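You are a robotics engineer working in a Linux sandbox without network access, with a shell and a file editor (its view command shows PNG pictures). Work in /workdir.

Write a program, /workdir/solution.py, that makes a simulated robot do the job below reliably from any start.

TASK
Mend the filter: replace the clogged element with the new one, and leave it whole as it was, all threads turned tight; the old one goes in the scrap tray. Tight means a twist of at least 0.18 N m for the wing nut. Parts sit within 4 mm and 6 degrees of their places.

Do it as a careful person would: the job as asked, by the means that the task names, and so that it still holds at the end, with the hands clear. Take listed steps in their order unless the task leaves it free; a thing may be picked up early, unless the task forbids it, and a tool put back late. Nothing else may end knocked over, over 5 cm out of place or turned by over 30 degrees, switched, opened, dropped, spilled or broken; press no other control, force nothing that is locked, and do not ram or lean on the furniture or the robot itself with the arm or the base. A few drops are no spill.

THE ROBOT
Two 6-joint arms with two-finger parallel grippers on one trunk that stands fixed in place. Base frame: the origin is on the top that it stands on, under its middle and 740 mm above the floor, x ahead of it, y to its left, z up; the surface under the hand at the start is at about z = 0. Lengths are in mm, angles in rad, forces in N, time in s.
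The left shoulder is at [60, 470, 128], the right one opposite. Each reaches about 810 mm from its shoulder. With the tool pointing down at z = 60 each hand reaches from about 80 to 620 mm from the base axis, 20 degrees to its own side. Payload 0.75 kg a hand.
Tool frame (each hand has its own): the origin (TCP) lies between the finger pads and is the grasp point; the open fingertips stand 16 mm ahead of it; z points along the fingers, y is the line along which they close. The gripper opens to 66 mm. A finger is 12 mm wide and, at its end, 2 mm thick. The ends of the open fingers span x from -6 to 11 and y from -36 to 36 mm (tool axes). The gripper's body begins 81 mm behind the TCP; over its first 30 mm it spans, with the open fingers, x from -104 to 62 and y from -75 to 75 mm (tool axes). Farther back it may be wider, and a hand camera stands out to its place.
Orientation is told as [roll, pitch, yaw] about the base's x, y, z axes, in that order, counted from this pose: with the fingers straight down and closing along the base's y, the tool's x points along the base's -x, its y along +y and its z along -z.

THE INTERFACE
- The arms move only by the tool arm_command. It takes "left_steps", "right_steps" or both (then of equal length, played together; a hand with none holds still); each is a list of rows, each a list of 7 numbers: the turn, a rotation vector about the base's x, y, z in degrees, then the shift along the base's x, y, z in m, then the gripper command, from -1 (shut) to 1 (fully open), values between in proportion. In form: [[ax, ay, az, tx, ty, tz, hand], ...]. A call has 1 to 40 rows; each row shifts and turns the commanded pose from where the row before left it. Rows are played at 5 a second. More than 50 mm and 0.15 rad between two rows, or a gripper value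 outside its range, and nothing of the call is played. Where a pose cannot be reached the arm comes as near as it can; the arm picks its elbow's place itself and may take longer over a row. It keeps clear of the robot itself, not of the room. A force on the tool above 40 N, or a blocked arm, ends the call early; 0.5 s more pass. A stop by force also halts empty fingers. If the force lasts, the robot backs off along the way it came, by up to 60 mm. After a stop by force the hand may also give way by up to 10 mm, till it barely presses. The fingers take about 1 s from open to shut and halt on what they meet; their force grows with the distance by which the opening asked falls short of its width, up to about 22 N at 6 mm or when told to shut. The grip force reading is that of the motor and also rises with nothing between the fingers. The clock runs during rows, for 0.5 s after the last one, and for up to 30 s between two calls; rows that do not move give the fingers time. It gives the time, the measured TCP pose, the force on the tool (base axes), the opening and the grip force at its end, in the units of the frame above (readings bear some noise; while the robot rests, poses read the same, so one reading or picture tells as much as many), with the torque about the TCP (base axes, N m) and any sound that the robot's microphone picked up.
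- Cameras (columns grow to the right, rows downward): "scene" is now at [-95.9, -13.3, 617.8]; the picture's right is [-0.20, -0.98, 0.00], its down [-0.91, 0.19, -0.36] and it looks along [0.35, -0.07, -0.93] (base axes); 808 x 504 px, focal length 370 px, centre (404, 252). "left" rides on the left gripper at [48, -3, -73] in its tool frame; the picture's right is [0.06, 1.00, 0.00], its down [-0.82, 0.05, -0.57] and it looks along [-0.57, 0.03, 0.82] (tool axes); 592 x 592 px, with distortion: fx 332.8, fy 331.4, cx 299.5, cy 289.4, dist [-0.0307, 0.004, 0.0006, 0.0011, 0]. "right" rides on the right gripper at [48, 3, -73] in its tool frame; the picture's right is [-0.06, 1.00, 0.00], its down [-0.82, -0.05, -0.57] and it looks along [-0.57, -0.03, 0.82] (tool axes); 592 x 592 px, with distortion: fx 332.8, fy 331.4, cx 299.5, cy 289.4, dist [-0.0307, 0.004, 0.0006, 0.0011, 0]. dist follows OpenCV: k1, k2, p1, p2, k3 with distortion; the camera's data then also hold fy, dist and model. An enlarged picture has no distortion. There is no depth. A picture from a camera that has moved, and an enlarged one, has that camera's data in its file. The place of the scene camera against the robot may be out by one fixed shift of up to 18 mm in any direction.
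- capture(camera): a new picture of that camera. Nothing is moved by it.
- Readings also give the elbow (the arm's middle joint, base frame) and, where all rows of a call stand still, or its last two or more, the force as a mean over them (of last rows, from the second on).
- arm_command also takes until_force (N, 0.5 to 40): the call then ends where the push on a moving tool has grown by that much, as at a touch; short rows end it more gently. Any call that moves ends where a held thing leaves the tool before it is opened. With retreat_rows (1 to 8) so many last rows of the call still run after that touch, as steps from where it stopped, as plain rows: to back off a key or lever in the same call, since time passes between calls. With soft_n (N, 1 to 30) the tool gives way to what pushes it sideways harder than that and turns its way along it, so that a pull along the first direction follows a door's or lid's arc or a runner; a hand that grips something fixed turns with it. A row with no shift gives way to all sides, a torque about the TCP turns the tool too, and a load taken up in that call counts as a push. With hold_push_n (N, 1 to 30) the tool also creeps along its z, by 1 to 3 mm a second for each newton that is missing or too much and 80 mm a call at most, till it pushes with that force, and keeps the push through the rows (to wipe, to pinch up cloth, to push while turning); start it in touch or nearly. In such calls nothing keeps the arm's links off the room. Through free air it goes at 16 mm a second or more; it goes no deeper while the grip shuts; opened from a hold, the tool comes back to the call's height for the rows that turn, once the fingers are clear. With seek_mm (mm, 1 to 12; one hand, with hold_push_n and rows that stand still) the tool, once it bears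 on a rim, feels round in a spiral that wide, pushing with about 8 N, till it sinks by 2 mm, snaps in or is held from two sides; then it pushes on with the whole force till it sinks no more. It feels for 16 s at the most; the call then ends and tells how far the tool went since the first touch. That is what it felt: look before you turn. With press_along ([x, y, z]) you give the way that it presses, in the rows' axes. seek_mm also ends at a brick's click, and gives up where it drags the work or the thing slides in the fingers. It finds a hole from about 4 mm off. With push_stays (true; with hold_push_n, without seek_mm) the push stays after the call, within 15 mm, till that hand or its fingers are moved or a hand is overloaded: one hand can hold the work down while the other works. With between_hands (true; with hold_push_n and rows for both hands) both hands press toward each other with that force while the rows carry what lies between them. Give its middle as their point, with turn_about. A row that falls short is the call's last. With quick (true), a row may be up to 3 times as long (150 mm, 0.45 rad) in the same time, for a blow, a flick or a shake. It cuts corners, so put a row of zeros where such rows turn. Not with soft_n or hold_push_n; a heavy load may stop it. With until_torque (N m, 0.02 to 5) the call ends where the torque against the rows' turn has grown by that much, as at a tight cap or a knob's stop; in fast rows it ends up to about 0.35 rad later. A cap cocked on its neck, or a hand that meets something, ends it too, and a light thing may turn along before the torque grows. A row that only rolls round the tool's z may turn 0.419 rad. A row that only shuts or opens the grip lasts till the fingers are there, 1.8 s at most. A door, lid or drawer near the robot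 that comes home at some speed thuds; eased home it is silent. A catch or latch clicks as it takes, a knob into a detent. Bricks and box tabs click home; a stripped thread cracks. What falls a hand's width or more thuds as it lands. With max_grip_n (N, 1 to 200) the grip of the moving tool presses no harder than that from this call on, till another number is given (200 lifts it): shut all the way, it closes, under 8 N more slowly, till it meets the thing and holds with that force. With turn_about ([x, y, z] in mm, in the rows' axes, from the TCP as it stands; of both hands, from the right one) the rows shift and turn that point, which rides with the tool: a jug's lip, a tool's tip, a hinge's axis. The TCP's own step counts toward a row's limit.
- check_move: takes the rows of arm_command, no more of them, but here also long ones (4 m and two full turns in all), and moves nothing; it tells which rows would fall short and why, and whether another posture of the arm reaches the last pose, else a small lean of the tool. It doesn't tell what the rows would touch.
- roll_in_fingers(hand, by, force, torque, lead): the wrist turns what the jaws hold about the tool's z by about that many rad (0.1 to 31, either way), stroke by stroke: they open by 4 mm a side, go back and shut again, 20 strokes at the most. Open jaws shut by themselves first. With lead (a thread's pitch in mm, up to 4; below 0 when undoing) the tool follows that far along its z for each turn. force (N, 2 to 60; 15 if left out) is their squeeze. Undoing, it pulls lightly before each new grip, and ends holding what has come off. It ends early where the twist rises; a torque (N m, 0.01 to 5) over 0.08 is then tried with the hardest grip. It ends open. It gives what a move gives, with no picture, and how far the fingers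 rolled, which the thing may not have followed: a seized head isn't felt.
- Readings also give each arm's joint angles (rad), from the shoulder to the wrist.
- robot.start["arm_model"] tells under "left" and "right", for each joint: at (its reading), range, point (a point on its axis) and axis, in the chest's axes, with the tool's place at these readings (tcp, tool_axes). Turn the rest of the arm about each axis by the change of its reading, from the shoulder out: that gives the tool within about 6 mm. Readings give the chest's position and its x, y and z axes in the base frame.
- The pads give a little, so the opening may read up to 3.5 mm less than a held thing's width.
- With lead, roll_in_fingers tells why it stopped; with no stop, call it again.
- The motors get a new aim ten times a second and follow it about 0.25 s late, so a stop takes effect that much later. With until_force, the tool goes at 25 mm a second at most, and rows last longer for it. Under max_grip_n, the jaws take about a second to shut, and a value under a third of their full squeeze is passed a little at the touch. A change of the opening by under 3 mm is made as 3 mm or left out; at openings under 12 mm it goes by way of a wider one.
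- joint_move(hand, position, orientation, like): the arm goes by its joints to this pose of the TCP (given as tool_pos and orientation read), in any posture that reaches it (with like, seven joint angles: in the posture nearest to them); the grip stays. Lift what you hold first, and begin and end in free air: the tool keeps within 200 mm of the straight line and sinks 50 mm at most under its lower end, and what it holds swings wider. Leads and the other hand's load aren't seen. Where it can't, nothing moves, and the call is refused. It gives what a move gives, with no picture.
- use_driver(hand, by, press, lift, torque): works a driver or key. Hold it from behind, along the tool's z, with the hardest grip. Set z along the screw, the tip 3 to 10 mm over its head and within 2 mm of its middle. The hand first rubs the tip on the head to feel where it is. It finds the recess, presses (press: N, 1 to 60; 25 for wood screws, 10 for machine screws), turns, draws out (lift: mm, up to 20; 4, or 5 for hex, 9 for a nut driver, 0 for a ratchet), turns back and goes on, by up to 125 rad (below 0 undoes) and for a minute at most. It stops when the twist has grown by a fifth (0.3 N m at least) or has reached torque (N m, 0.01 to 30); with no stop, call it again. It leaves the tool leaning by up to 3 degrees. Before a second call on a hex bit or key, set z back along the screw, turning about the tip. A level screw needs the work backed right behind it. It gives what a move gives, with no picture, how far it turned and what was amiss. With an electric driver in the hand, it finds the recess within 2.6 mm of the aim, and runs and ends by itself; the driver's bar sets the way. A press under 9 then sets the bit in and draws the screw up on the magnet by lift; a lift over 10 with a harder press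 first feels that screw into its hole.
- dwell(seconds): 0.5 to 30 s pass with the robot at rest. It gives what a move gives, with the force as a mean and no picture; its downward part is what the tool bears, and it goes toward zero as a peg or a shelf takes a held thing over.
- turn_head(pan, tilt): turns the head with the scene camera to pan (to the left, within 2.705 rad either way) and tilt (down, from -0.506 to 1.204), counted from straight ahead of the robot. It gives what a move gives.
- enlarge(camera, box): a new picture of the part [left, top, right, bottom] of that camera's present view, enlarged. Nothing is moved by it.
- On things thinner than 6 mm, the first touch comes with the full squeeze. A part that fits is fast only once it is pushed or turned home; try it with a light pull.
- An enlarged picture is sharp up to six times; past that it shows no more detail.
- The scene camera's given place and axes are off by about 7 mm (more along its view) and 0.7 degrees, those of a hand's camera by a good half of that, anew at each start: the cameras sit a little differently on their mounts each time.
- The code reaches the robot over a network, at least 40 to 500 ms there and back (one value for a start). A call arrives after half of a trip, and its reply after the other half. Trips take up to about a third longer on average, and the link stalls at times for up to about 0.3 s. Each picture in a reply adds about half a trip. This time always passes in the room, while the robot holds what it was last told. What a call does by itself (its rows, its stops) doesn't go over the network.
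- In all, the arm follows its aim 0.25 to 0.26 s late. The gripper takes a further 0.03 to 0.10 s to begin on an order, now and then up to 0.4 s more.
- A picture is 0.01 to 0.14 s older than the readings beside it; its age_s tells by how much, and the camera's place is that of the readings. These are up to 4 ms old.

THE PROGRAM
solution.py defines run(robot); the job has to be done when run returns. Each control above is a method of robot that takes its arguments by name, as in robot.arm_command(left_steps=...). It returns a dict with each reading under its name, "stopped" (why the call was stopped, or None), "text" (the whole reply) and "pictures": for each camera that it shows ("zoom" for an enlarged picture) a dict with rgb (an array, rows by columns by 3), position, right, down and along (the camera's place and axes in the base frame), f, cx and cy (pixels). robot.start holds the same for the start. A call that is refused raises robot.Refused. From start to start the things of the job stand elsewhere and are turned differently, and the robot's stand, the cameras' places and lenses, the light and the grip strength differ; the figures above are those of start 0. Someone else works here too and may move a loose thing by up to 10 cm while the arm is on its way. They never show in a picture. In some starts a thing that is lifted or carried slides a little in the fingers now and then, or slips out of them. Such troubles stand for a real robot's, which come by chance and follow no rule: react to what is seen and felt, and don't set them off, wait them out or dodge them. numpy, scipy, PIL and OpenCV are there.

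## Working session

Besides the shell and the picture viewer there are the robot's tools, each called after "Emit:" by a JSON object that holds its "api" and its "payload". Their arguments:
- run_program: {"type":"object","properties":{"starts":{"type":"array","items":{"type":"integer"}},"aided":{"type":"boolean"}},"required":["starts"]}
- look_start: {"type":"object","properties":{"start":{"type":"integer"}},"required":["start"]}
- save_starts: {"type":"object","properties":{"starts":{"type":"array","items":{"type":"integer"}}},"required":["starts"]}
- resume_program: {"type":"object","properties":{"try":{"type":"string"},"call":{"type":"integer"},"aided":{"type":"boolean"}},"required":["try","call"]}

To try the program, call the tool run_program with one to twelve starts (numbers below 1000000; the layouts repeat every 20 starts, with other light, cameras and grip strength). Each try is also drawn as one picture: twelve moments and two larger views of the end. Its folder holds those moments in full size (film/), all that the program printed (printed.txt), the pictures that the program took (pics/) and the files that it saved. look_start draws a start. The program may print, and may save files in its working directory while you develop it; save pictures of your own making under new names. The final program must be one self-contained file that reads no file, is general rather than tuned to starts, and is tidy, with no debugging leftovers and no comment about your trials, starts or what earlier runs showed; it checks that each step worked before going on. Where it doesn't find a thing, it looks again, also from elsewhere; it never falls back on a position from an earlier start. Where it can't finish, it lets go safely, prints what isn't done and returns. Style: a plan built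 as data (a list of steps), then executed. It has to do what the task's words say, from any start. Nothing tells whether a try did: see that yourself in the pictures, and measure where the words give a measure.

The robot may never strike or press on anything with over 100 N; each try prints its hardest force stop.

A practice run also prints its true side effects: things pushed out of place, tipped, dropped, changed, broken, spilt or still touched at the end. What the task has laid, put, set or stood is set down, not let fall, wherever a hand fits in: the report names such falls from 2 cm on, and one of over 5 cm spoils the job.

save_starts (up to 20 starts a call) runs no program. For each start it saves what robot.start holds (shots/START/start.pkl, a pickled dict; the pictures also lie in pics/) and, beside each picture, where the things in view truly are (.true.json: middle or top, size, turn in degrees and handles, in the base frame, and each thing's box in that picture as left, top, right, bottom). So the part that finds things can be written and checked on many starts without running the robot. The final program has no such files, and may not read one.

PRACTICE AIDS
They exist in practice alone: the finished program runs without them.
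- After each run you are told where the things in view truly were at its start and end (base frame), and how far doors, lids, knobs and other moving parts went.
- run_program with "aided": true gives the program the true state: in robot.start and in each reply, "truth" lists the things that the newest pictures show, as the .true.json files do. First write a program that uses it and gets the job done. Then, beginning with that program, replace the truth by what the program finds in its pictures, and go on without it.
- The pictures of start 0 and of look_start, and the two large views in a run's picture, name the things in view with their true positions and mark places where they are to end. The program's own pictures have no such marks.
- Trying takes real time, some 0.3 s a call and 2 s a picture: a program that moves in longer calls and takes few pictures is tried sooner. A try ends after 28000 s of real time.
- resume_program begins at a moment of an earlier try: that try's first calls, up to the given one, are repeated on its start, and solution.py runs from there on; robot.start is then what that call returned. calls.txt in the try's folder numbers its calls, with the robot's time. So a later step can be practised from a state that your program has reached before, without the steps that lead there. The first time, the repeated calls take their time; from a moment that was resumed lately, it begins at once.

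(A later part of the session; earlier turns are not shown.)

```bash
cd /workdir && cat src/70_job.py src/90_main.py
```

```text
# ---------------------------------------------------------------- the job

HEAD_POSES = ((0.0, 1.0), (-0.55, 1.1), (0.55, 1.1), (-1.5, 1.05), (1.5, 1.05))
FIXTURE_YAWS = np.radians(np.arange(-90, 90, 15))
THREAD_LENGTH = 8.0
TIGHT = 0.18
FIRM = 2 * TIGHT
MOST_STROKES = 30


class Job:
    def __init__(self, robot):
        self.link = Link(robot)
        self.hands = [Hand(self.link, side) for side in ("right", "left")]
        self.bench = Bench(self.link, self.hands)

    # -------- getting about

    def cross(self, hand, goal):
        """Takes a hand up, over whatever stands between, and down to a pose."""
        hand.resting = False
        stopped = hand.through(self.bench.crossing(hand, goal))
        self.feel_grip(hand)
        if stopped and np.linalg.norm(hand.pose.p - goal.p) > 25:
            raise Trouble("the hand met something on its way")
        hand.make_command_known()

    def rest(self, hand):
        if not hand.resting:
            pose = tool_pose(hand.shoulder * [1, 0.92, 0] + [150, 0, 350] + hand.offset, hand.inwards * np.pi / 4)
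            if self.bench.filter is None:
                hand.jump(hand.posture(pose)[0])
            else:
                self.cross(hand, pose)
            hand.resting = True

    def travel(self, hand, goal):
        for other in self.hands:
            if other is not hand:
                self.rest(other)
        self.cross(hand, goal)

    def let_go(self, hand, opening=FULL_OPENING):
        """Opens the fingers and draws them back, clear of what they held."""
        hand.set_opening(opening)
        hand.held = None
        hand.go(hand.pose.shifted(hand.pose.z * -38), step=10, free=False)
        hand.make_command_known()
        if opening < FULL_OPENING:
            hand.set_opening(FULL_OPENING)

    # -------- looking

    def head_cameras(self):
        """Yields the head's camera from one head pose after another, with the hands out of its sight."""
        self.stand_clear()
        for pan, tilt in HEAD_POSES:
            self.bench.turn_head(pan, tilt)
            yield self.bench.scene_view

    def all_cameras(self):
        """After the head's camera, yields that of each hand from above the filter, looking this way and that."""
        yield from self.head_cameras()
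        centre = self.bench.filter.p
        for hand in sorted(self.hands, key=lambda hand: hand.reach_to(centre)):
            place = hand.shoulder * LEVEL + unit((centre - hand.shoulder) * LEVEL) * min(hand.reach_to(centre) - 60, 420)
            for turn in (0.0, 1.3, 2.6, -1.3, -2.6):
                self.travel(hand, tool_pose(place + UP * 290, hand.bearing(centre) + turn))
                yield hand.view

    def find_fixture(self, shape, colour, yaws, **options):
        """Searches the table for something that is no part of the job's. Returns its pose, or None."""
        rests = [[standing(np.zeros(3), yaw) for yaw in yaws]]
        pose, share = best_of((found for camera in self.head_cameras()
                               for found in self.bench.search_table(camera, shape, colour, rests, **options)), GOOD_SHARE)
        return pose if share > GOOD_SHARE else None

    def find_tray(self):
        found = self.find_fixture(TRAY, "red", FIXTURE_YAWS)
        if found is None:
            raise Trouble("the scrap tray is not to be seen")
        self.bench.tray = standing(found.p * LEVEL, found.yaw)

    def find(self, part):
        """Searches for a part whose place is not known."""
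        if part.place is None:
            pose, share = best_of((found for camera in self.all_cameras()
                                   for found in self.bench.search_part(camera, part)), SURE_SHARE)
            if share < FAIR_SHARE:
                part.misses = []
                raise Trouble(f"the {part.name} is not to be seen")
            self.bench.note(part, pose)

    def pin(self, hand, doubt, part=None):
        """Corrects a hand's pose by how its camera sees the filter's base. Returns the picture."""
        bench = self.bench
        doubt = doubt if hand.knows_filter else 45
        points = np.vstack([bench.filter(all_points(BASE)), bench.filter.p + UP * (STUD_TOP + 10)])
        view = hand.look(np.vstack([points, hand.load(hand.held.envelope)]) if hand.held else points, doubt)
        bodies = bench.with_filter(part, part.pose) if part else [(bench.filter_shape(), bench.filter)]
        starts = [bench.filter] + [bench.filter.shifted(shift) for shift in lathe((24, 0), sides=6) if doubt > 30]
        found, share = locate(view, bodies + hand.bodies, 0, starts, doubt, [15, 15, 15, doubt / 9, doubt / 9, 4], UP * 70)
        if share < FAIR_SHARE:
            hand.knows_filter = False
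            raise Trouble("the filter is not seen from the hand")
        hand.correct(bench.filter @ found.inv)
        for other in self.hands:
            if not other.knows_filter:
                other.offset = hand.offset.copy()
        hand.knows_filter = True
        return view.taken_from(hand.pose @ hand.lens)

    def sight(self, hand, part, doubt):
        """Looks where a part is, which is within doubt mm of where it was."""
        bench, in_filter = self.bench, part.place == "filter"
        if in_filter:
            view = self.pin(hand, doubt, part)
            starts = [standing(part.pose.p, yaw) for yaw in part.yaws]
            found, share = locate(view, bench.with_filter(part, part.pose) + hand.bodies, 1, starts, 3,
                                  [0.7, 0.7, 4, 1, 1, 15], part.middle)
        else:
            view = hand.look(part.pose(part.envelope), doubt + 6)
            bodies, own = bench.among_others(view, part.loose_shape, part.pose)
            finds = (locate(view, bodies + hand.bodies, own, group, doubt, [15, 15, 8, 3, 3, 15], part.middle)
                     for group in [[part.pose]] + (part.rests(part.underside(part.pose)) if doubt > 10 else []))
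            found, share = best_of(((pose, bench.credit(part, view, pose, share)) for pose, share in finds), SURE_SHARE)
        if share < (0.35 if in_filter else FAIR_SHARE):
            part.misses.append(part.pose(part.middle))
            part.forget()
            raise Trouble(f"the {part.name} is not where it was")
        bench.note(part, found)
        if not in_filter:
            rise, ray = (part.grip_point(part.pose) - part.grip_point(found))[2], part.grip_point(found) - view.camera.p
            bench.note(part, found.shifted(ray / ray[2] * (rise if part.fallen else hand.trim_height(rise))))

    def feel_grip(self, hand):
        """Makes sure that the fingers still hold their part, and have not shut on air or on the stud."""
        part = hand.held
        if part and hand.opening < max(SHUT, hand.grip_width - 15):
            hand.held, part.retakes = None, 4
            part.forget()
            raise Trouble(f"the {part.name} has slipped out of the fingers")

    def check_grip(self, hand, view=None):
        self.feel_grip(hand)
        hand.see_load(view or hand.look(hand.load(hand.held.envelope), 10))

    def is_bare(self, hand, spot):
        ring = spot + lathe(*[(radius, 0) for radius in np.arange(5, hand.held.radius + 20, 6)], sides=24)
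        view = hand.look(np.vstack([ring, hand.load(hand.held.envelope)]), 8)
        self.check_grip(hand, view)
        pixels = view.project(ring)
        pixels = pixels[view.shows(pixels)]
        pixels = pixels[~covered(view, hand.bodies, 15)[tuple(pixels.astype(int).T[::-1])]]
        return len(pixels) < 10 or np.mean(shade(view.sample(pixels[None]), "green") > 0.2) > 0.9

    # -------- taking

    def approach(self, part, grip):
        """Brings the fingers down around a part, or behind it if they are to be shut."""
        if grip is None:
            self.bench.failed_grips.clear()
            part.forget()
            raise Trouble(f"the {part.name} is out of reach")
        hand, planned, point = grip.hand, part.pose, part.grip_point(part.pose)
        top = planned(all_points(part.shape))[:, 2].max() - grip.pose.p[2]
        above = (STUD_TOP - grip.pose.p[2] if part.place == "filter" else top) + (55 if hand.knows_filter else 70)
        back = grip.pose.z * LEVEL * (-1.5 if grip.pose.R[2, 0] < 0 else 0)
        self.bench.failed_grips.append(grip)
        self.travel(hand, grip.pose.shifted((UP + back) * above))
        hand.find_lens()
        stages = [(top + 26, 30, (2.0, 4.0)), (0, 10, (1.0, 1.5)), (0, 6, (1.0, 1.5))]
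        for rise, doubt, near in stages if grip.opening else stages[:2]:
            self.sight(hand, part, doubt)
            shift, alike = part.grip_point(part.pose) - point, planned.z @ part.pose.z
            turn = wrap(part.pose.yaw - planned.yaw, np.pi) if part.winged or abs(planned.z[2]) < 0.9 else 0.0
            if part.place != "filter" and (np.linalg.norm(shift) > 30 or abs(turn) > 0.5
                                           or (abs(alike) if part.two_ended else alike) < 0.85):
                raise Trouble(f"the {part.name} lies otherwise than thought")
            goal = grip.pose.turned(rot(UP * turn), point).shifted(shift + UP * rise)
            if rise == 0 and hand.opening > grip.opening + 3:
                hand.set_opening(grip.opening)
            if rise == 0 and hand.pose.p[2] > goal.p[2] + 12 and not hand.ease_to(goal, stride=9):
                raise Trouble(f"the fingers do not get down beside the {part.name}")
            hand.settle(goal, *near, step=10)
        self.bench.failed_grips.clear()
        return hand

    def pinch(self, hand, part):
        """Shuts the fingers with the arm relaxed, so that it does not creep meanwhile."""
        hand.relax()
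        hand.set_opening(0)
        if not part.fills(hand.opening):
            raise Trouble(f"the fingers did not shut on the {part.name}")

    def lift(self, hand, part, gripped_at, last_lean):
        rise = STUD_TOP + 12 - part.pose.p[2] if part.place == "filter" else 30
        hand.hold(part, gripped_at, last_lean)
        hand.go(gripped_at.shifted(UP * rise), step=7, free=False)
        self.check_grip(hand)

    def take(self, part, grip):
        hand = self.approach(part, grip)
        if part.fallen and part.small:
            hand.go(hand.pose.shifted(-UP * 4), step=2, free=False)
        self.pinch(hand, part)
        self.lift(hand, part, hand.pose, grip.last_lean)
        return hand

    def nudge(self, part):
        """Pushes a part out of a tight spot, and looks where it has got to."""
        start, push = self.bench.way_out(part)
        hand = self.approach(part, start)
        part.forget()
        hand.go(hand.pose.shifted(push), step=5, free=False, until_force=20)
        self.let_go(hand, 0)
        self.find(part)

    def pick_up(self, part):
        """Takes a part so that it can go to its goal; if need be, first frees it, stands it up or passes it on."""
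        for _ in range(8):
            grip = self.bench.way_on(part, part.pose)
            if grip and not part.fallen:
                return self.take(part, grip)
            grip = grip or self.bench.any_grip(part)
            if grip:
                self.set_aside(self.take(part, grip))
            else:
                self.nudge(part)
        raise Trouble(f"the {part.name} cannot be brought to its place")

    # -------- putting

    def hover_over_goal(self, hand, height):
        """Carries the held part to so many mm above its goal."""
        part = hand.held
        best = self.bench.handiest(hand, part, part.tool_poses(self.bench.goal_of(part), hand.lean, True))
        if best is None:
            raise Trouble(f"there is no room to put the {part.name} down")
        self.travel(hand, best[1].shifted(UP * height))

    def set_down(self, hand, spot):
        part, pose = hand.held, hand.laying(spot, hand.pose.yaw)
        hand.settle(pose.shifted(UP * 14), 4, 4, step=15)
        touched = any(hand.touch_down(pose.shifted(-UP * depth)) for depth in (14, 28, 42))
        self.feel_grip(hand)
        if not touched or hand.pose.p[2] > pose.p[2] + 12:
            raise Trouble(f"the {part.name} did not come down on its place")
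        self.bench.note(part, hand.load)
        self.let_go(hand)
        if hand.lean in ALL_LEANS:
            self.sight(hand, part, 12)

    def set_aside(self, hand):
        """Puts the held part on a bare spot of the table, if possible one from which it can go on."""
        for _ in range(4):
            landing = self.bench.landing(hand, onward=True) or self.bench.landing(hand, onward=False)
            if landing is None:
                self.bench.bad_spots.clear()
                break
            spot, pose = landing
            self.bench.bad_spots.append(spot)
            self.travel(hand, pose.shifted(UP * 80))
            if self.is_bare(hand, spot):
                self.set_down(hand, spot)
                self.bench.bad_spots.pop()
                return
        raise Trouble(f"there is no free place for the {hand.held.name}")

    def line_up(self, hand, height):
        """Holds the part upright on the stud's axis, with its foot at a height."""
        place = self.bench.filter.p + UP * height
        for _ in range(5):
            self.check_grip(hand, self.pin(hand, 12))
            load = hand.load
            if apart(load(UP * hand.held.hollow), place) < 0.6 and abs(load.p[2] - height) < 2.5 and load.tilt < 1.5:
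                return
            hand.settle(hand.holding_at(place), 0.5, 2.0, step=8)

    def slide_on(self, hand):
        """Lowers the held part over the stud until it stands on its seat, or the nut on its thread."""
        part = hand.held
        seat = self.bench.seat_of(part).p + UP * THREAD_LENGTH * part.winged

        def lowered():
            hand.ease_to(hand.holding_at(seat - UP * 4))
            self.feel_grip(hand)
            return hand.load.p[2] < seat[2] + 3

        def felt_into_place():
            hand.send([], still=3, hold_push_n=8, seek_mm=3, press_along=[0, 0, -1])
            down = lowered()
            self.check_grip(hand, self.pin(hand, 12))
            return down and hand.load.tilt < 10

        self.hover_over_goal(hand, STUD_TOP + 20 - part.seat)
        for _ in range(3):
            for height in sorted({STUD_TOP + 6, STUD_TOP + 6 - part.hollow}, reverse=True):
                self.line_up(hand, height)
            if lowered() or felt_into_place():
                return self.bench.note(part, standing(seat, hand.load.yaw))
            hand.go(hand.pose.shifted(UP * (STUD_TOP + 8 - hand.load.p[2])), step=7, free=False)
        raise Trouble(f"the {part.name} does not go down over the stud")

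    # -------- turning the nut

    def reach_for_nut(self, nut):
        return self.approach(nut, self.bench.route(nut, nut.pose, None, [0]))

    def grip_hub(self, hand, nut, way):
        """Rolls the open fingers to where a half turn that way begins, and shuts them between the wings."""
        middle = -way * hand.roll_sign * np.pi / 2
        for _ in range(3):
            self.sight(hand, nut, 6)
            square = wrap(nut.pose.yaw + np.pi / 2 - hand.pose.yaw, np.pi) * hand.roll_sign + hand.joints[5]
            by = (middle + wrap(square - middle + 0.15 * np.sign(middle), np.pi) - 0.15 * np.sign(middle)
                  - hand.joints[5]) * hand.roll_sign
            if abs(by) < 0.3:
                break
            hand.roll(by)
        hand.settle(tool_pose(nut.grip_point(nut.pose), hand.pose.yaw + by), 1.2, 1.5, step=6)
        self.pinch(hand, nut)
        hand.relax()

    def roll_back(self, hand, way):
        hand.set_opening(FULL_OPENING)
        hand.make_command_known()
        hand.roll(-way * np.pi)

    def twist_home(self, hand, friction):
        """Turns the gripped nut on in small steps until it is firm; tells whether it is."""
        for _ in range(24):
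            if hand.twist - friction > FIRM or -hand.joints[5] * hand.roll_sign > ROLL_LIMIT - 0.03:
                break
            hand.turn_on(-0.05)
        return hand.twist - friction > FIRM

    # -------- the steps of the plan

    def ready_cameras(self):
        for hand in self.hands:
            self.rest(hand)
            for _ in range(3):
                hand.find_lens()
                if hand.lens_share > SURE_SHARE:
                    break
                hand.roll(hand.inwards * 0.7)

    def survey(self):
        bench, cover = self.bench, self.bench.parts["cover"]
        self.stand_clear()
        bench.filter = bench.leaflet = None
        for part in bench.parts.values():
            part.forget()
        cover_on = placed(cover.shape, standing(UP * cover.seat))
        found = self.find_fixture(BASE + cover_on, "blue", FIXTURE_YAWS, marked=cover_on)
        if found is None:
            raise Trouble("the filter is not to be seen")
        bench.scene_shift = bench.scene_shift - UP * found.p[2]
        bench.filter = standing(found.p * LEVEL, found.yaw)
        for name in ("clogged element", "spring", "cover", "wing nut"):
            bench.note(bench.parts[name], bench.seat_of(bench.parts[name]))
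        bench.overview = next(self.head_cameras())()
        bench.leaflet = self.find_fixture(LEAFLET, "paper", np.radians(np.arange(-40, 41, 10)), beyond=found.p[0])
        self.find_tray()
        self.find(bench.parts["new element"])

    def unscrew(self, nut):
        """Turns the nut until it rises no more and follows a light pull, then puts it aside."""
        self.find(nut)
        if nut.place != "filter":
            return
        hand, heights = self.reach_for_nut(nut), []
        for _ in range(MOST_STROKES):
            self.grip_hub(hand, nut, 1)
            heights.append(nut.pose.p[2] - nut.seat)
            if len(heights) > 3 and heights[-1] > THREAD_LENGTH / 2 and heights[-1] - heights[-4] < 0.9:
                gripped_at = hand.pose
                if hand.ease_to(gripped_at.shifted(UP * 11)) and hand.pull < 11:
                    self.lift(hand, nut, gripped_at, 0)
                    return self.set_aside(hand)
                hand.relax()
            hand.roll(np.pi)
            self.roll_back(hand, 1)
        raise Trouble("the wing nut does not come free")

    def take_off(self, part):
        self.find(part)
        if part.place == "filter":
            self.set_aside(self.take(part, self.bench.any_grip(part)))

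    def scrap(self, part):
        bench = self.bench
        self.find_tray()
        self.find(part)
        part.retakes -= 1
        if part.place == "tray" and (part.retakes < 0 or not bench.any_grip(part)):
            return
        hand = self.pick_up(part)
        self.hover_over_goal(hand, 80)
        view = hand.look(bench.tray(all_points(TRAY)), 80)
        self.check_grip(hand, view)
        found, share = locate(view, [(TRAY, bench.tray)] + hand.bodies, 0, [bench.tray], 80, [20, 20, 8, 2, 2, 15], UP * 30)
        if share < 0.4:
            raise Trouble("the scrap tray is not where it was")
        bench.tray = standing(found.p * LEVEL, found.yaw)
        hand.settle(hand.holding_at(bench.tray.p + UP * 60), 4, 8)
        self.set_down(hand, bench.goal_of(part).p)
        if part.place != "tray":
            raise Trouble(f"the {part.name} is not in the scrap tray")

    def fit(self, part):
        self.find(part)
        if part.place != "filter":
            hand = self.pick_up(part)
            self.slide_on(hand)
            self.let_go(hand)
            self.sight(hand, part, 8)
        if not part.seated and not part.winged:
            self.take_off(part)
            raise Trouble(f"the {part.name} was not down on its seat")

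    def tighten(self, nut):
        self.fit(nut)
        hand, free_twists = self.reach_for_nut(nut), [0.15]
        for _ in range(MOST_STROKES):
            self.grip_hub(hand, nut, -1)
            if not hand.roll(-np.pi, rate=0.15, until_torque=TIGHT):
                free_twists.append(hand.twist)
            elif self.twist_home(hand, np.median(free_twists)) and abs(hand.opening - nut.width) < 6:
                break
            self.roll_back(hand, -1)
        else:
            raise Trouble("the wing nut does not get tight")
        self.let_go(hand)
        self.sight(hand, nut, 8)
        if not nut.seated:
            raise Trouble("the wing nut is stuck above its seat")

    def stand_clear(self):
        for hand in self.hands:
            self.rest(hand)

    # -------- when something has gone wrong

    def make_safe(self):
        """Puts what is held on the table, and opens the fingers."""
        for hand in self.hands:
            if hand.held:
                self.set_aside(hand)
            elif hand.opening < FULL_OPENING - 2:
                self.let_go(hand, hand.opening + 12)

    def let_go_where_it_is(self):
        """Lowers what is still held onto whatever is under it."""
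        for hand in self.hands:
            if hand.held:
                hand.touch_down(hand.pose.shifted(-UP * (hand.held.underside(hand.load)[2] + 10)))
                self.let_go(hand)


# ---------------------------------------------------------------- the plan

ATTEMPTS = 14
PLAN = [
    ("get the hands' cameras ready", Job.ready_cameras, []),
    ("look over the bench", Job.survey, []),
    ("unscrew the wing nut", Job.unscrew, ["wing nut"]),
    ("take the cover off", Job.take_off, ["cover"]),
    ("take the spring off", Job.take_off, ["spring"]),
    ("put the clogged element in the scrap tray", Job.scrap, ["clogged element"]),
    ("fit the new element", Job.fit, ["new element"]),
    ("put the spring back", Job.fit, ["spring"]),
    ("put the cover back", Job.fit, ["cover"]),
    ("put the wing nut on", Job.fit, ["wing nut"]),
    ("tighten the wing nut", Job.tighten, ["wing nut"]),
    ("take the hands clear", Job.stand_clear, []),
]


def carry_out(job, action, names, first=Job.make_safe):
    """Tries a step until it has worked; tells whether it has."""
    for _ in range(ATTEMPTS):
        try:
            first(job)
            action(job, *(job.bench.parts[name] for name in names))
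            return True
        except Trouble as trouble:
            print(f"  {trouble}")
    return False


def run(robot):
    job = Job(robot)
    for number, (title, action, names) in enumerate(PLAN):
        print(title)
        if not carry_out(job, action, names):
            print("Not done: " + "; ".join(title for title, _, _ in PLAN[number:]))
            if not carry_out(job, Job.stand_clear, []):
                carry_out(job, Job.stand_clear, [], first=Job.let_go_where_it_is)
            return
    print("Done: the filter is mended.")
```

```bash
cd /workdir && cat src/60_bench.py
```

```text
# ---------------------------------------------------------------- the parts

YAWS = np.radians(np.arange(0, 360, 15))
SMALL_LEANS = (0, 7, 14)
ALL_LEANS = (0, -7, 7, -14, 14, -21, 21, -28, 28)
WIDE_LEANS = (0, -14, 14, -28, 28, -42, 42)
NUDGE, NUDGE_RUN_UP = 60.0, 15.0
TIP_FROM, TIP_TO = -44, 54
SHUT = 2.0
CAPSIZED = 127
SEAT_TOLERANCE = 3.5
WORKING_RADIUS = 640
BULGES = np.vstack([np.zeros(3), lathe((40, 0), (80, 0), (130, 0), sides=8), UP * 70, UP * 140])

Grip = namedtuple("Grip", "hand pose last_lean opening")


@dataclass(eq=False)
class Part:
    """A loose part of the filter.

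    level counts the parts under it. top_grip (where it is width wide), side_grip (for when it has fallen over)
    and hollow (where its bore begins) are heights above its foot. loose_shape is how it looks on the table,
    and nearer is how much nearer to the camera it is in the fingers than its outline tells.
    misses are places where a close look did not find it; retakes is how often to try for it after a fall into the tray.
    """
    name: str
    shape: list
    colour: str
    level: int
    seat: float
    radius: float
    height: float
    top_grip: float
    width: float
    side_grip: float
    hollow: float = 0.0
    nearer: float = 0.0
    rest_tilts: tuple = (0, 90)
    two_ended: bool = False
    winged: bool = False
    coiled: bool = False
    is_scrap: bool = False
    loose_shape: list = None
    place: str = None
    pose: Pose = None
    misses: list = field(default_factory=list)
    retakes: int = 0

    def __post_init__(self):
        self.loose_shape = self.loose_shape or self.shape

    @property
    def middle(self):
        return UP * self.height / 2

    @property
    def seated(self):
        return self.place == "filter" and abs(self.pose.p[2] - self.seat) < SEAT_TOLERANCE

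    @property
    def fallen(self):
        return self.pose.tilt > 45

    @property
    def capsized(self):
        return self.pose.tilt > CAPSIZED

    @property
    def small(self):
        return self.height < 30

    @property
    def yaws(self):
        return YAWS[:12] if self.winged else YAWS[:1]

    @property
    def envelope(self):
        return lathe((self.radius, 0), (self.radius, self.height), sides=12)

    def grip_point(self, pose):
        return pose(UP * (self.top_grip if pose.tilt < 45 else self.side_grip if pose.tilt < CAPSIZED else 4))

    def forget(self):
        self.place = self.pose = None

    def showing(self, foot):
        """Its shape without what is down in the filter's bowl, with its foot at a height."""
        sunk = BOWL_RIM - foot if self.radius < BOWL_RADIUS else 0.0
        return [replace(solid, points=np.maximum(solid.points, [-np.inf, -np.inf, sunk])) for solid in self.shape]

    def underside(self, pose):
        """The place under its middle, as low as its lowest point."""
        return np.r_[pose(self.middle)[:2], pose(all_points(self.shape))[:, 2].min()]

    def resting(self, place, yaw, tilt):
        """Its pose on a place, with its top tipped towards yaw."""
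        pose = Pose(rot(UP * yaw) @ rot([0, np.radians(tilt), 0]))
        return pose.shifted(place - self.underside(pose))

    def rests(self, place):
        """Its poses on a place, in one group for each way of resting."""
        return [[self.resting(place, yaw, tilt) for yaw in (YAWS if tilt % 180 else self.yaws)] for tilt in self.rest_tilts]

    def come_to_rest(self, pose, floor):
        """The pose at rest on a floor that is nearest to a pose."""
        if self.two_ended and pose.tilt > CAPSIZED:
            pose = pose @ Pose(FINGERS_DOWN, UP * self.height)
        tilt = min(self.rest_tilts, key=lambda tilt: abs(tilt - pose.tilt))
        rest = self.resting(UP * floor, np.arctan2(pose.z[1], pose.z[0]) if tilt % 180 else pose.yaw, tilt)
        return rest.shifted((self.grip_point(pose) - self.grip_point(rest)) * LEVEL)

    def opening_for(self, pose):
        return min(FULL_OPENING, 2 * self.radius + 16) if pose.tilt > 45 else FULL_OPENING

    def fills(self, opening):
        """Whether fingers that have shut to an opening hold it and nothing else."""
        return -4 < opening - self.width < 2.5 if not self.fallen or self.level == 0 else opening > SHUT

    def tool_poses(self, pose, lean, any_yaw=False):
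        """The poses of the tool that grip it at a pose, or at that pose with any yaw."""
        point = self.grip_point(pose)
        if pose.tilt < 45:
            yaws = pose.yaw + np.radians([-90, 90]) if self.winged and not any_yaw else YAWS
            return [tool_pose(point + UP * 0.12 * abs(lean), yaw, lean) for yaw in yaws]
        if pose.tilt > CAPSIZED:
            tools = [tool_pose(point, pose.yaw + yaw, lean) for yaw in YAWS]
            return [tool.shifted(tool.R[:, 1] * side * (self.radius - 2.5)) for tool in tools for side in (-1, 1)
                    if abs(tool.R[:, 1] @ pose.z) < 0.05 and tool.z @ pose.z > 0.75]
        if lean == TIP_FROM:
            turns = (0, 180) if self.two_ended else (0,)
        else:
            turns = range(0, 360, 90 if self.small else 180)
        tools = [tool_pose(point, pose.yaw + np.radians(turn), lean) for turn in turns]
        sunk = max(0.0, self.underside(pose)[2] + TIP_ROOM - tools[0](FINGERTIPS)[:, 2].min())
        return [tool.shifted(tool.z * sunk / tool.z[2]) for tool in tools]

    def pushing_poses(self, yaw):
        """The poses of the tool from which the tips of shut fingers run up to push it towards yaw."""
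        way, points, foot = rot(UP * yaw)[:, 0], self.pose(all_points(self.shape)), self.underside(self.pose)
        tip = foot + UP * 9 - way * (((foot - points) @ way).max() + NUDGE_RUN_UP)
        tools = [tool_pose(np.zeros(3), yaw + turn, lean) for turn in YAWS[::6] for lean in WIDE_LEANS]
        tools, body = [tool.shifted(tip - tool(FINGERTIPS).mean(axis=0)) for tool in tools], Solid(points)
        return [tool for tool in tools if body.distance(tool(hand_points(0))).min() > NUDGE_RUN_UP - 9]


def job_parts():
    """From the bottom of the filter up."""
    element = dict(level=0, seat=40, radius=27.5, height=66, top_grip=62, width=55.2, side_grip=33, two_ended=True)
    return {part.name: part for part in (
        Part("clogged element", element_shape("black", "brown", "black"), "grime", is_scrap=True,
             loose_shape=element_shape("grime", "grime", "black"), **element),
        Part("new element", element_shape("yellow", "cream", "bore"), "yellow", **element),
        Part("spring", spring_shape(), "steel", level=1, seat=106, radius=14, height=16,
             top_grip=18.5, width=27.6, side_grip=8, two_ended=True, coiled=True, loose_shape=spring_shape(1)),
        Part("cover", cover_shape(), "blue", level=2, seat=76, radius=39, height=68,
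             top_grip=70, width=33.2, side_grip=64, hollow=50, rest_tilts=(0, 90, 140, 180)),
        Part("wing nut", nut_shape(), "brass", level=3, seat=144, radius=22, height=24,
             top_grip=18.5, width=17.2, side_grip=16, nearer=1.2, rest_tilts=(0, 90, 119), winged=True))}


# ---------------------------------------------------------------- the bench

class Bench:
    """What stands where, as last seen, and the ways to get at it."""

    def __init__(self, link, hands):
        self.link, self.hands, self.parts = link, hands, job_parts()
        self.filter = self.tray = self.leaflet = self.overview = None
        self.head, self.scene_shift, self.gains = None, np.zeros(3), (1.0, 1.0, 1.0)
        self.bad_spots, self.failed_grips = [], []

    # -------- what is where

    def parts_on(self, *places, without=None):
        return [part for part in self.parts.values() if part.place in places and part is not without]

    def seat_of(self, part):
        return self.filter.shifted(UP * part.seat)

    def goal_of(self, part):
        return self.tray.shifted(UP * TRAY_FLOOR) if part.is_scrap else self.seat_of(part)

    def is_on_stud(self, place):
        return apart(place, self.filter.p) < 20

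    def note(self, part, pose):
        """Takes note that a part rests at about a pose."""
        middle = pose(part.middle)
        if self.is_on_stud(middle):
            part.place, part.pose = "filter", standing(self.filter.p + UP * pose.p[2], pose.yaw)
        elif np.all(np.abs(self.tray.inv(middle)[:2]) < (66, 71)):
            part.place, part.pose = "tray", part.come_to_rest(pose, TRAY_FLOOR)
        else:
            on_plate = np.all(np.abs(self.filter.inv(middle)[:2]) < (54, 74))
            part.place, part.pose = "table", part.come_to_rest(pose, PLATE_TOP * on_plate)

    def is_open(self, point, doubt):
        """Whether a loose thing can be at about a point, as that is neither in the filter nor behind the leaflet."""
        if self.filter is not None and min(apart(point, self.filter.p) - 45, room_among(BASE, self.filter.inv(point))) < -doubt:
            return False
        return self.leaflet is None or BEHIND_LEAFLET.distance(self.leaflet.inv(point)) > -doubt

    def credit(self, part, view, pose, share):
        """The share of a part's fit on the table, with what else speaks for and against it."""
        if part.coiled and abs(pose.z[2]) < 0.7:
            share = 0.5 * share + 0.6 * coils_shown(view, pose)
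        askew = min(abs(pose.tilt - tilt) for tilt in part.rest_tilts + (180,))
        share *= ramp(abs(part.underside(pose)[2] - 3), 38, 16) * (0.8 + 0.2 * ramp(askew, 10, 4))
        return share * self.is_open(pose(part.middle), 3) * (apart(pose.p, 0) < WORKING_RADIUS)

    def filter_shape(self, without=None):
        """The base with what sits on it; only the base and a seated cover are sure enough to measure by."""
        solids, top = list(BASE), BOWL_RIM
        for part in self.parts_on("filter", without=without):
            weight = 0.25 * (part.name == "cover" and part.seated)
            solids += placed(part.showing(part.pose.p[2]), self.filter.inv @ part.pose, weight)
            top = part.pose.p[2] + part.height
        return solids + stud_shape(top)

    def with_filter(self, part, pose):
        """Three bodies: the filter, a part on its stud, and the stud's end."""
        return [(self.filter_shape(without=part), self.filter), (part.showing(pose.p[2]), pose),
                (stud_shape(pose.p[2] + part.height), self.filter)]

    def among_others(self, view, shape, pose):
        """A body with those that may hide it, from far to near, and its number."""
        bodies = [(part.loose_shape, part.pose) for part in self.parts_on("table") if part.loose_shape is not shape]
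        bodies.append((shape, pose))
        if self.filter is not None:
            bodies.append((self.filter_shape(), self.filter))
        bodies.sort(key=lambda body: -apart(body[1].p, view.camera.p))
        return bodies, [solids is shape for solids, _ in bodies].index(True)

    def look_alikes(self, colour):
        """The known bodies that a search for a colour could take for a part."""
        bodies = [(part.shape, part.pose) for part in self.parts_on("table", "tray")]
        if self.filter is not None:
            bodies += [(self.filter_shape()[colour != "grime":], self.filter), (MAST_FOOT, standing(self.hands[0].offset))]
        return bodies + ([(LEAFLET, self.leaflet)] if colour == "steel" and self.leaflet is not None else [])

    # -------- searching; a camera is a function that gives a view, or with a box an enlarged one

    def turn_head(self, pan, tilt):
        if self.head != (pan, tilt):
            self.link.call("turn_head", pan=pan, tilt=tilt)
            self.head = (pan, tilt)

    def scene_view(self, box=None):
        view = View(self.link.picture("scene", box), self.gains)
        view.camera, self.gains = view.camera.shifted(self.scene_shift), view.gains
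        return view

    def search_table(self, camera, shape, colour, rests, marked=None, beyond=-np.inf, credit=None):
        """Yields (pose, share) for each place where a shape may be, in one of its groups of rest poses."""
        points, wide = all_points(shape), camera()
        middle, slack = points.mean(axis=0) * UP, [20, 20, 15 if self.filter is None else 4, 0.7, 0.7, 10]
        places = likely_places(wide, marked or shape, colour, self.look_alikes(colour))
        for place in [place for place in places if place[0] > beyond and self.is_open(place + middle, 12)][:5]:
            view = camera(box_around(wide, points + place, 24, 0.2))
            bodies, own = self.among_others(view, shape, standing(place))
            finds = [locate(view, bodies, own, [rest.shifted(place) for rest in group], 35, slack, middle) for group in rests]
            pose, share = best_of((pose, credit(view, pose, share) if credit else share) for pose, share in finds)
            bodies[own] = (shape, pose)
            yield pose, share * ramp(open_share(view, bodies, own), 0.15, 0.5)

    def search_stud(self, camera, part):
        """Looks whether a part sits on the stud. Returns its pose there and its share."""
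        view = camera(box_around(camera(), self.filter(all_points(BASE + stud_shape(0))), 24, 0.2))
        bodies = self.with_filter(part, self.seat_of(part))
        base = locate(view, bodies, 0, [self.filter], 20, [8, 8, 4, 0.7, 0.7, 2], UP * 70)[0]
        starts = [standing(self.seat_of(part).p + UP * rise, yaw) for yaw in part.yaws for rise in (0, 8)[:1 + part.winged]]
        return locate(view.taken_from(self.filter @ base.inv @ view.camera), bodies, 1, starts, 3,
                      [0.7, 0.7, 3, 1, 1, 15], part.middle)

    def search_part(self, camera, part):
        if len(self.parts_on("filter")) == part.level:
            yield self.search_stud(camera, part)
        for pose, share in self.search_table(camera, part.loose_shape, part.colour, part.rests(np.zeros(3)),
                                             credit=partial(self.credit, part)):
            yield pose, share * 0.8 ** sum(apart(pose(part.middle), miss) < 30 for miss in part.misses)

    # -------- planning

    def tall_obstacles(self, hand):
        clouds = [MAST + hand.offset, ARM_FOOT + hand.shoulder * LEVEL + hand.offset]
        return [Solid(cloud) for cloud in clouds + ([] if self.leaflet is None else [self.leaflet(LEAFLET_FRAME)])]

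    def obstacles(self, hand, part, at_stud=False):
        """Envelopes of all that a hand has to keep clear of while it deals with a part."""
        clouds = [self.filter(cloud) for cloud in FILTER_ENVELOPES] + [self.tray(wall) for wall in TRAY_WALLS]
        clouds += [other.pose(other.envelope) for other in self.parts_on("table", "tray", "filter", without=part)
                   if not (at_stud and other.place == "filter")]
        return [Solid(cloud) for cloud in clouds] + self.tall_obstacles(hand)

    def crossing(self, hand, goal):
        """Postures that take a hand to a pose, over the filter and what is on the table and around what is taller."""
        shares, obstacles, ways = np.linspace(0, 1, 13)[:, None], self.tall_obstacles(hand), []
        blends = hand.joints + shares * (hand.posture(hand.as_read(goal))[0] - hand.joints)
        turns = [hand.forward(blend)[0].R for blend in blends]
        for bulge in BULGES:
            places = hand.pose.p + shares * (goal.p - hand.pose.p) + np.sin(np.pi * shares) * bulge
            points = np.array([hand.outline(Pose(turn, place)) for turn, place in zip(turns, places)])
            lack = (np.where(apart(points, self.filter.p) < 90, STUD_TOP + 20, 90) - points[..., 2]).max(axis=1)
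            rises = maximum_filter1d(lack + places[:, 2], 3).clip(places[:, 2])[:, None] * UP - places * UP
            room = room_among(obstacles, points + rises[:, None]).min(axis=1)
            ways.append((np.linalg.norm(bulge) + np.sum(np.maximum(0, 25 - room) ** 2), places + rises))
            if ways[0][0] == 0:
                break
        for _, places in sorted(ways, key=lambda way: way[0]):
            with suppress(Trouble):
                return [hand.joints_for(Pose(turn, place - hand.offset), blend)
                        for turn, place, blend in zip(turns, places, blends)] + [blends[-1]]
        raise Trouble("the arm does not reach so far")

    def handiest(self, hand, part, poses, opening=FULL_OPENING):
        """Of poses of the tool at one place, the one with most room for hand and arm: (cost, pose), or None."""
        if not poses or hand.reach_to(poses[0].p) > 580 + 4 * (180 - poses[0].tilt):
            return None
        failed = [grip.pose for grip in self.failed_grips if grip.hand is hand and apart(grip.pose.p, poses[0].p) < 30]
        if len(failed) > 2:
            return None
        at_stud = self.is_on_stud(poses[0].p)
        lift = UP * (STUD_TOP + 14 - part.seat if at_stud else 80)
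        obstacles, best = self.obstacles(hand, part, at_stud), (np.inf, None)
        for pose in poses:
            points = hand.outline(pose, loaded=False, opening=opening)
            if not at_stud:
                points = np.vstack([points, pose(block([2], np.linspace(-opening / 2, opening / 2, 13), [16]))])
            room = room_among(obstacles, points)
            cost = max(0.0, 30 - room[pose.inv(points)[:, 2] < -20].min()) ** 2 / 15
            cost += 50 * (part.place != "hand" and abs(pose.R[:, 1] @ part.pose.z) > 0.7)
            cost += 25 * sum(abs(wrap(tried.yaw - pose.yaw)) < 0.6 for tried in failed)
            if room.min() < 2 or points[:, 2].min() < 2 or cost >= best[0]:
                continue
            for goal in (pose.shifted(lift), pose):
                joints, reached = hand.posture(hand.as_read(goal))
                cost += abs(joints[5]) + 30 * max(0.0, 0.8 - joints[2]) if reached else np.inf
            if cost < best[0]:
                best = (cost, pose)
        return best if best[1] else None

    def route(self, part, start, end, leans):
        """The handiest grip on a part at one pose that also serves at another, if one is given; or None."""
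        best, opening = (np.inf, None), part.opening_for(start)
        for lean in leans:
            for hand in self.hands:
                if 2 * abs(lean) < best[0]:
                    there = self.handiest(hand, part, part.tool_poses(end, lean, True)) if end else (0.0, None)
                    here = there and self.handiest(hand, part, part.tool_poses(start, lean), opening)
                    if here and 2 * abs(lean) + here[0] + there[0] < best[0]:
                        best = (2 * abs(lean) + here[0] + there[0], Grip(hand, here[1], lean, opening))
        return best[1]

    def any_grip(self, part):
        return self.route(part, part.pose, None, ALL_LEANS + WIDE_LEANS[-2:])

    def way_out(self, part):
        """Where shut fingers begin the push that gets a part out of a tight spot best, and the push; or twice None."""
        points, best = part.pose(all_points(part.shape)), (np.inf, None, None)
        for hand in self.hands:
            obstacles = self.obstacles(hand, part)
            for yaw in YAWS:
                shifts = np.outer(np.linspace(0, NUDGE + NUDGE_RUN_UP, 5), rot(UP * yaw)[:, 0])[:, None]
                rooms = room_among(obstacles, points + shifts).min(axis=1)
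                cost = 4 * max(0.0, 70 - room_among(obstacles, part.pose(part.middle) + shifts[-1, 0]))
                if rooms.min() > min(rooms[0], 0) - 2 and cost < best[0]:
                    start = self.handiest(hand, part, [pose for pose in part.pushing_poses(yaw) if room_among(
                        obstacles, hand.outline(pose, opening=0) + shifts).min() > 2], opening=0)
                    if start and cost + start[0] < best[0]:
                        best = (cost + start[0], Grip(hand, start[1], 0, 0), shifts[-1, 0])
        return best[1:]

    def way_on(self, part, pose):
        """The grip that takes a standing part to its goal, or tips a fallen one up or a capsized one on its side."""
        if pose.tilt < 45:
            return self.route(part, pose, self.goal_of(part), ALL_LEANS if part.is_scrap else SMALL_LEANS)
        lean = TIP_FROM if pose.tilt < CAPSIZED else TIP_TO + 90 - pose.tilt
        grip = self.route(part, pose, None, [lean])
        return grip and grip._replace(last_lean=min(TIP_TO, lean + pose.tilt))

    def free_spots(self, hand):
        """Yields bare places on the table for the part that a hand holds, the handiest first."""
        part, goal = hand.held, self.goal_of(hand.held).p
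        spots = block(np.arange(-80, 520, 20), np.arange(-440, 441, 20), [0])
        room = room_among(self.obstacles(hand, part), spots + UP * 5) - part.radius
        pixels = self.overview.project(spots[:, None] + lathe((part.radius + 25, 0), (part.radius, 0), (8, 0), sides=16))
        free = np.all(self.overview.shows(pixels) & (shade(self.overview.sample(pixels), "green") > 0.3), axis=1)
        free &= (room > 35) & (hand.reach_to(spots) > 220) & (apart(spots, hand.offset) > 120)
        for place in self.bad_spots + [part.pose(part.middle)]:
            free &= apart(spots, place) > 80
        cost = apart(spots, self.filter.p) + 3 * np.maximum(0, 70 - room)
        for user in {hand, hand if hand.reach_to(goal) < 560 else min(self.hands, key=lambda other: other.reach_to(goal))}:
            cost += np.maximum(0, user.reach_to(spots) - 380) ** 2 / 100
        while free.any():
            spot = spots[free][np.argmin(cost[free])]
            free &= apart(spots, spot) > 45
            yield spot

    def landing(self, hand, onward):
        """A free spot for the held part, with a way on from it if so asked, and the tool's pose there; or None."""
        part = hand.held
        for spot in self.free_spots(hand):
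            poses = [hand.laying(spot, yaw) for yaw in YAWS]
            while (best := self.handiest(hand, part, poses)) and (best[0] < 20 or not onward):
                rest = part.come_to_rest(best[1] @ hand.in_hand, 0.0)
                if not onward or self.way_on(part, rest):
                    return spot, best[1]
                yaw_matters = part.winged or rest.tilt > 45
                poses = [pose for pose in poses if yaw_matters and abs(wrap(pose.yaw - best[1].yaw)) > 0.3]
        return None
```

```bash
cd /workdir && cat src/10_geom.py src/20_shapes.py
```

```text
import copy
from collections import namedtuple
from contextlib import suppress
from dataclasses import dataclass, field, replace
from functools import cached_property, lru_cache, partial

import cv2
import numpy as np
from scipy.ndimage import gaussian_filter1d, maximum_filter1d
from scipy.spatial import ConvexHull
from scipy.spatial.transform import Rotation

UP = np.array([0.0, 0.0, 1.0])
LEVEL = np.array([1.0, 1.0, 0.0])
FINGERS_DOWN = np.diag([-1.0, 1.0, -1.0])


# ---------------------------------------------------------------- geometry

def rot(vector):
    return Rotation.from_rotvec(vector).as_matrix()


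def rotvec(matrix):
    return Rotation.from_matrix(matrix).as_rotvec()


def unit(vector):
    return np.asarray(vector, float) / np.linalg.norm(vector)


def apart(a, b):
    """The distance between places as seen from above."""
    return np.linalg.norm(np.subtract(a, b)[..., :2], axis=-1)


def wrap(angle, period=2 * np.pi):
    return (angle + period / 2) % period - period / 2


def swing(a, b):
    """The smallest turn that lays direction a on direction b."""
    axis = np.cross(a, b)
    size = np.linalg.norm(axis)
    return rot(axis / size * np.arctan2(size, np.dot(a, b))) if size > 1e-9 else np.eye(3)


class Pose:
    """A rigid frame: axes R (as columns) and origin p."""

    def __init__(self, R=np.eye(3), p=(0, 0, 0)):
        self.R, self.p = np.array(R, float), np.array(p, float)

    def __matmul__(self, other):
        return Pose(self.R @ other.R, self.R @ other.p + self.p)

    def __call__(self, points):
        return np.asarray(points, float) @ self.R.T + self.p

    @property
    def inv(self):
        return Pose(self.R.T, -self.R.T @ self.p)

    @property
    def z(self):
        return self.R[:, 2]

    @property
    def tilt(self):
        return np.degrees(np.arccos(np.clip(self.R[2, 2], -1, 1)))

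    @property
    def yaw(self):
        return np.arctan2(-self.R[0, 1], self.R[1, 1])

    def shifted(self, shift):
        return Pose(self.R, self.p + shift)

    def turned(self, turn, about):
        return Pose(turn @ self.R, turn @ (self.p - about) + about)


def standing(place, yaw=0.0):
    return Pose(rot(UP * yaw), place)


# ---------------------------------------------------------------- shapes (mm; each stands on its own origin)

@dataclass(eq=False)
class Solid:
    """The convex hull of some points, in one colour.

    weight tells how far its outline is trusted; a round face with facing 1 or -1 shows only from above or below.
    """
    points: np.ndarray
    colour: str = ""
    weight: float = 1.0
    facing: int = 0

    @cached_property
    def planes(self):
        return np.unique(ConvexHull(self.points, qhull_options="QJ").equations.round(3), axis=0)

    def distance(self, points):
        """How far points are outside of it, at the least."""
        return (points @ self.planes[:, :3].T + self.planes[:, 3]).max(axis=-1)


def room_among(solids, points):
    return np.min([solid.distance(points) for solid in solids], axis=0)


def lathe(*profile, sides=48, at=(0, 0)):
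    angles = np.arange(sides) * 2 * np.pi / sides
    return np.array([[at[0] + r * np.cos(a), at[1] + r * np.sin(a), z] for r, z in profile for a in angles])


def block(xs, ys, zs):
    return np.array([[x, y, z] for x in xs for y in ys for z in zs], float)


def base_shape():
    solids = [Solid(block((-54.4, 54.4), (-74, 74), (0, PLATE_TOP)), "dark")]
    solids += [Solid(lathe((5.3, 10.5), sides=6, at=(x, y)), "light", 2) for x in (-43.4, 43.4) for y in (-63, 63)]
    for side in (-1, 1):
        port = Pose([[1, 0, 0], [0, 0, side], [0, -side, 0]], (0, 0, 53.7))
        solids += [Solid(port(lathe((4.8, 63), (4.8, 81.8), sides=24)), "yellow", 2),
                   Solid(port(lathe((8.5, 56), (8.5, 63), sides=6)), "yellow", 0),
                   Solid(block((-13.2, 13.2), (38 * side, 54.3 * side), (6, 65.9)), "light", 0.3)]
    return solids + [Solid(lathe((40.5, 30), (40.5, 75)), "light", 0), Solid(lathe((38, 77)), "dark", 0.3),
                     Solid(lathe((BOWL_RADIUS, 77), (BOWL_RADIUS, BOWL_RIM)), "light", 0.1)]


def stud_shape(foot):
    return [Solid(lathe((5, foot), (4.5, STUD_TOP), sides=16), "stud", 0)] if foot < STUD_TOP else []


def bores(radius, height, colour="bore"):
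    return [Solid(lathe((radius, z), sides=24), colour, facing=facing) for z, facing in ((0, -1), (height, 1))]


def nut_shape():
    wing = ((6, 2), (6, 12), (13.5, 23.5), (20, 23.5), (21.8, 20.4), (19.1, 8.5))
    wings = [Solid(np.array([[x, side * y, z] for x in (-2.1, 2.1) for y, z in wing]), "brass") for side in (-1, 1)]
    return wings + [Solid(lathe((9, 0), (9, 12.2)), "brass")] + bores(4.3, 12.2)


def cover_shape():
    return [Solid(lathe((39, 0), (39, 45.8), (31, 49), (17, 52)), "paint"), Solid(lathe((16.5, 52), (16.5, 67)), "paint"),
            Solid(lathe((5.6, 68), sides=24), "black", 2, facing=1)]


def spring_shape(coil_weight=0):
    lower, upper = lathe((14, 0), (14, 1.2)), lathe((14, 14.8), (14, 16))
    return [Solid(lower, "steel"), Solid(upper, "steel"), Solid(lathe((12.2, 1.5), (12.2, 14.5)), "coil", coil_weight),
            Solid(lower, "steel", facing=-1), Solid(upper, "steel", facing=1)] + bores(6.2, 16)


def element_shape(wall, cap, bore):
    return [Solid(lathe((27.5, 0), (27.5, 66)), wall), Solid(lathe((27.5, 0), (27.5, 1)), cap, facing=-1),
            Solid(lathe((27.5, 65), (27.5, 66)), cap, facing=1)] + bores(6.8, 66, bore)


def finger_shape(opening):
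    """The two fingers, in the tool's frame."""
    return [Solid(np.vstack([block((-2.5, 7.5), side * (opening / 2 + np.array([0, 2])), [16]),
                             block((-25.5, 15), side * (opening / 2 + np.array([8.4, 23])), [-25])]), "black")
            for side in (-1, 1)]


def placed(solids, pose, weight=1.0):
    return [replace(solid, points=pose(solid.points), weight=solid.weight * weight) for solid in solids]


def all_points(solids):
    return np.vstack([solid.points for solid in solids])


STUD_TOP, BOWL_RIM, BOWL_RADIUS, PLATE_TOP, TRAY_FLOOR = 158.0, 82.5, 32.5, 6.6, 4.0
BASE = base_shape()
TRAY = [Solid(np.vstack([block((-66, 66), (-71, 71), [0]), block((-70, 70), (-75, 75), [30])]), "red")]
TRAY_WALLS = [block(xs, ys, (0, 30)) for side in (-1, 1)
              for xs, ys in (((63 * side, 70 * side), (-75, 75)), ((-70, 70), (68 * side, 75 * side)))]
FILTER_ENVELOPES = [BASE[0].points, block((-14, 14), (-82, 82), (0, 66)), lathe((41, 0), (41, 77), sides=12),
                    lathe((15, 0), (15, STUD_TOP), sides=8)]
LEAFLET = [Solid(np.vstack([block((-96, -94), (-210, 210), [0]), block((54, 56), (-210, 210), [259])]), "paper")]
LEAFLET_FRAME = np.vstack([LEAFLET[0].points, block([96], (-210, 210), [0])])
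BEHIND_LEAFLET = Solid(np.vstack([LEAFLET[0].points, block([700], (-210, 210), (0, 259))]))
MAST = np.vstack([lathe((42, 0), sides=8), lathe((42, 570), sides=8, at=(-110, 0))])
MAST_FOOT = [Solid(lathe((62, 0), (62, 15), sides=16), "light")]
ARM_FOOT = lathe((90, 0), (90, 200), sides=12)
```

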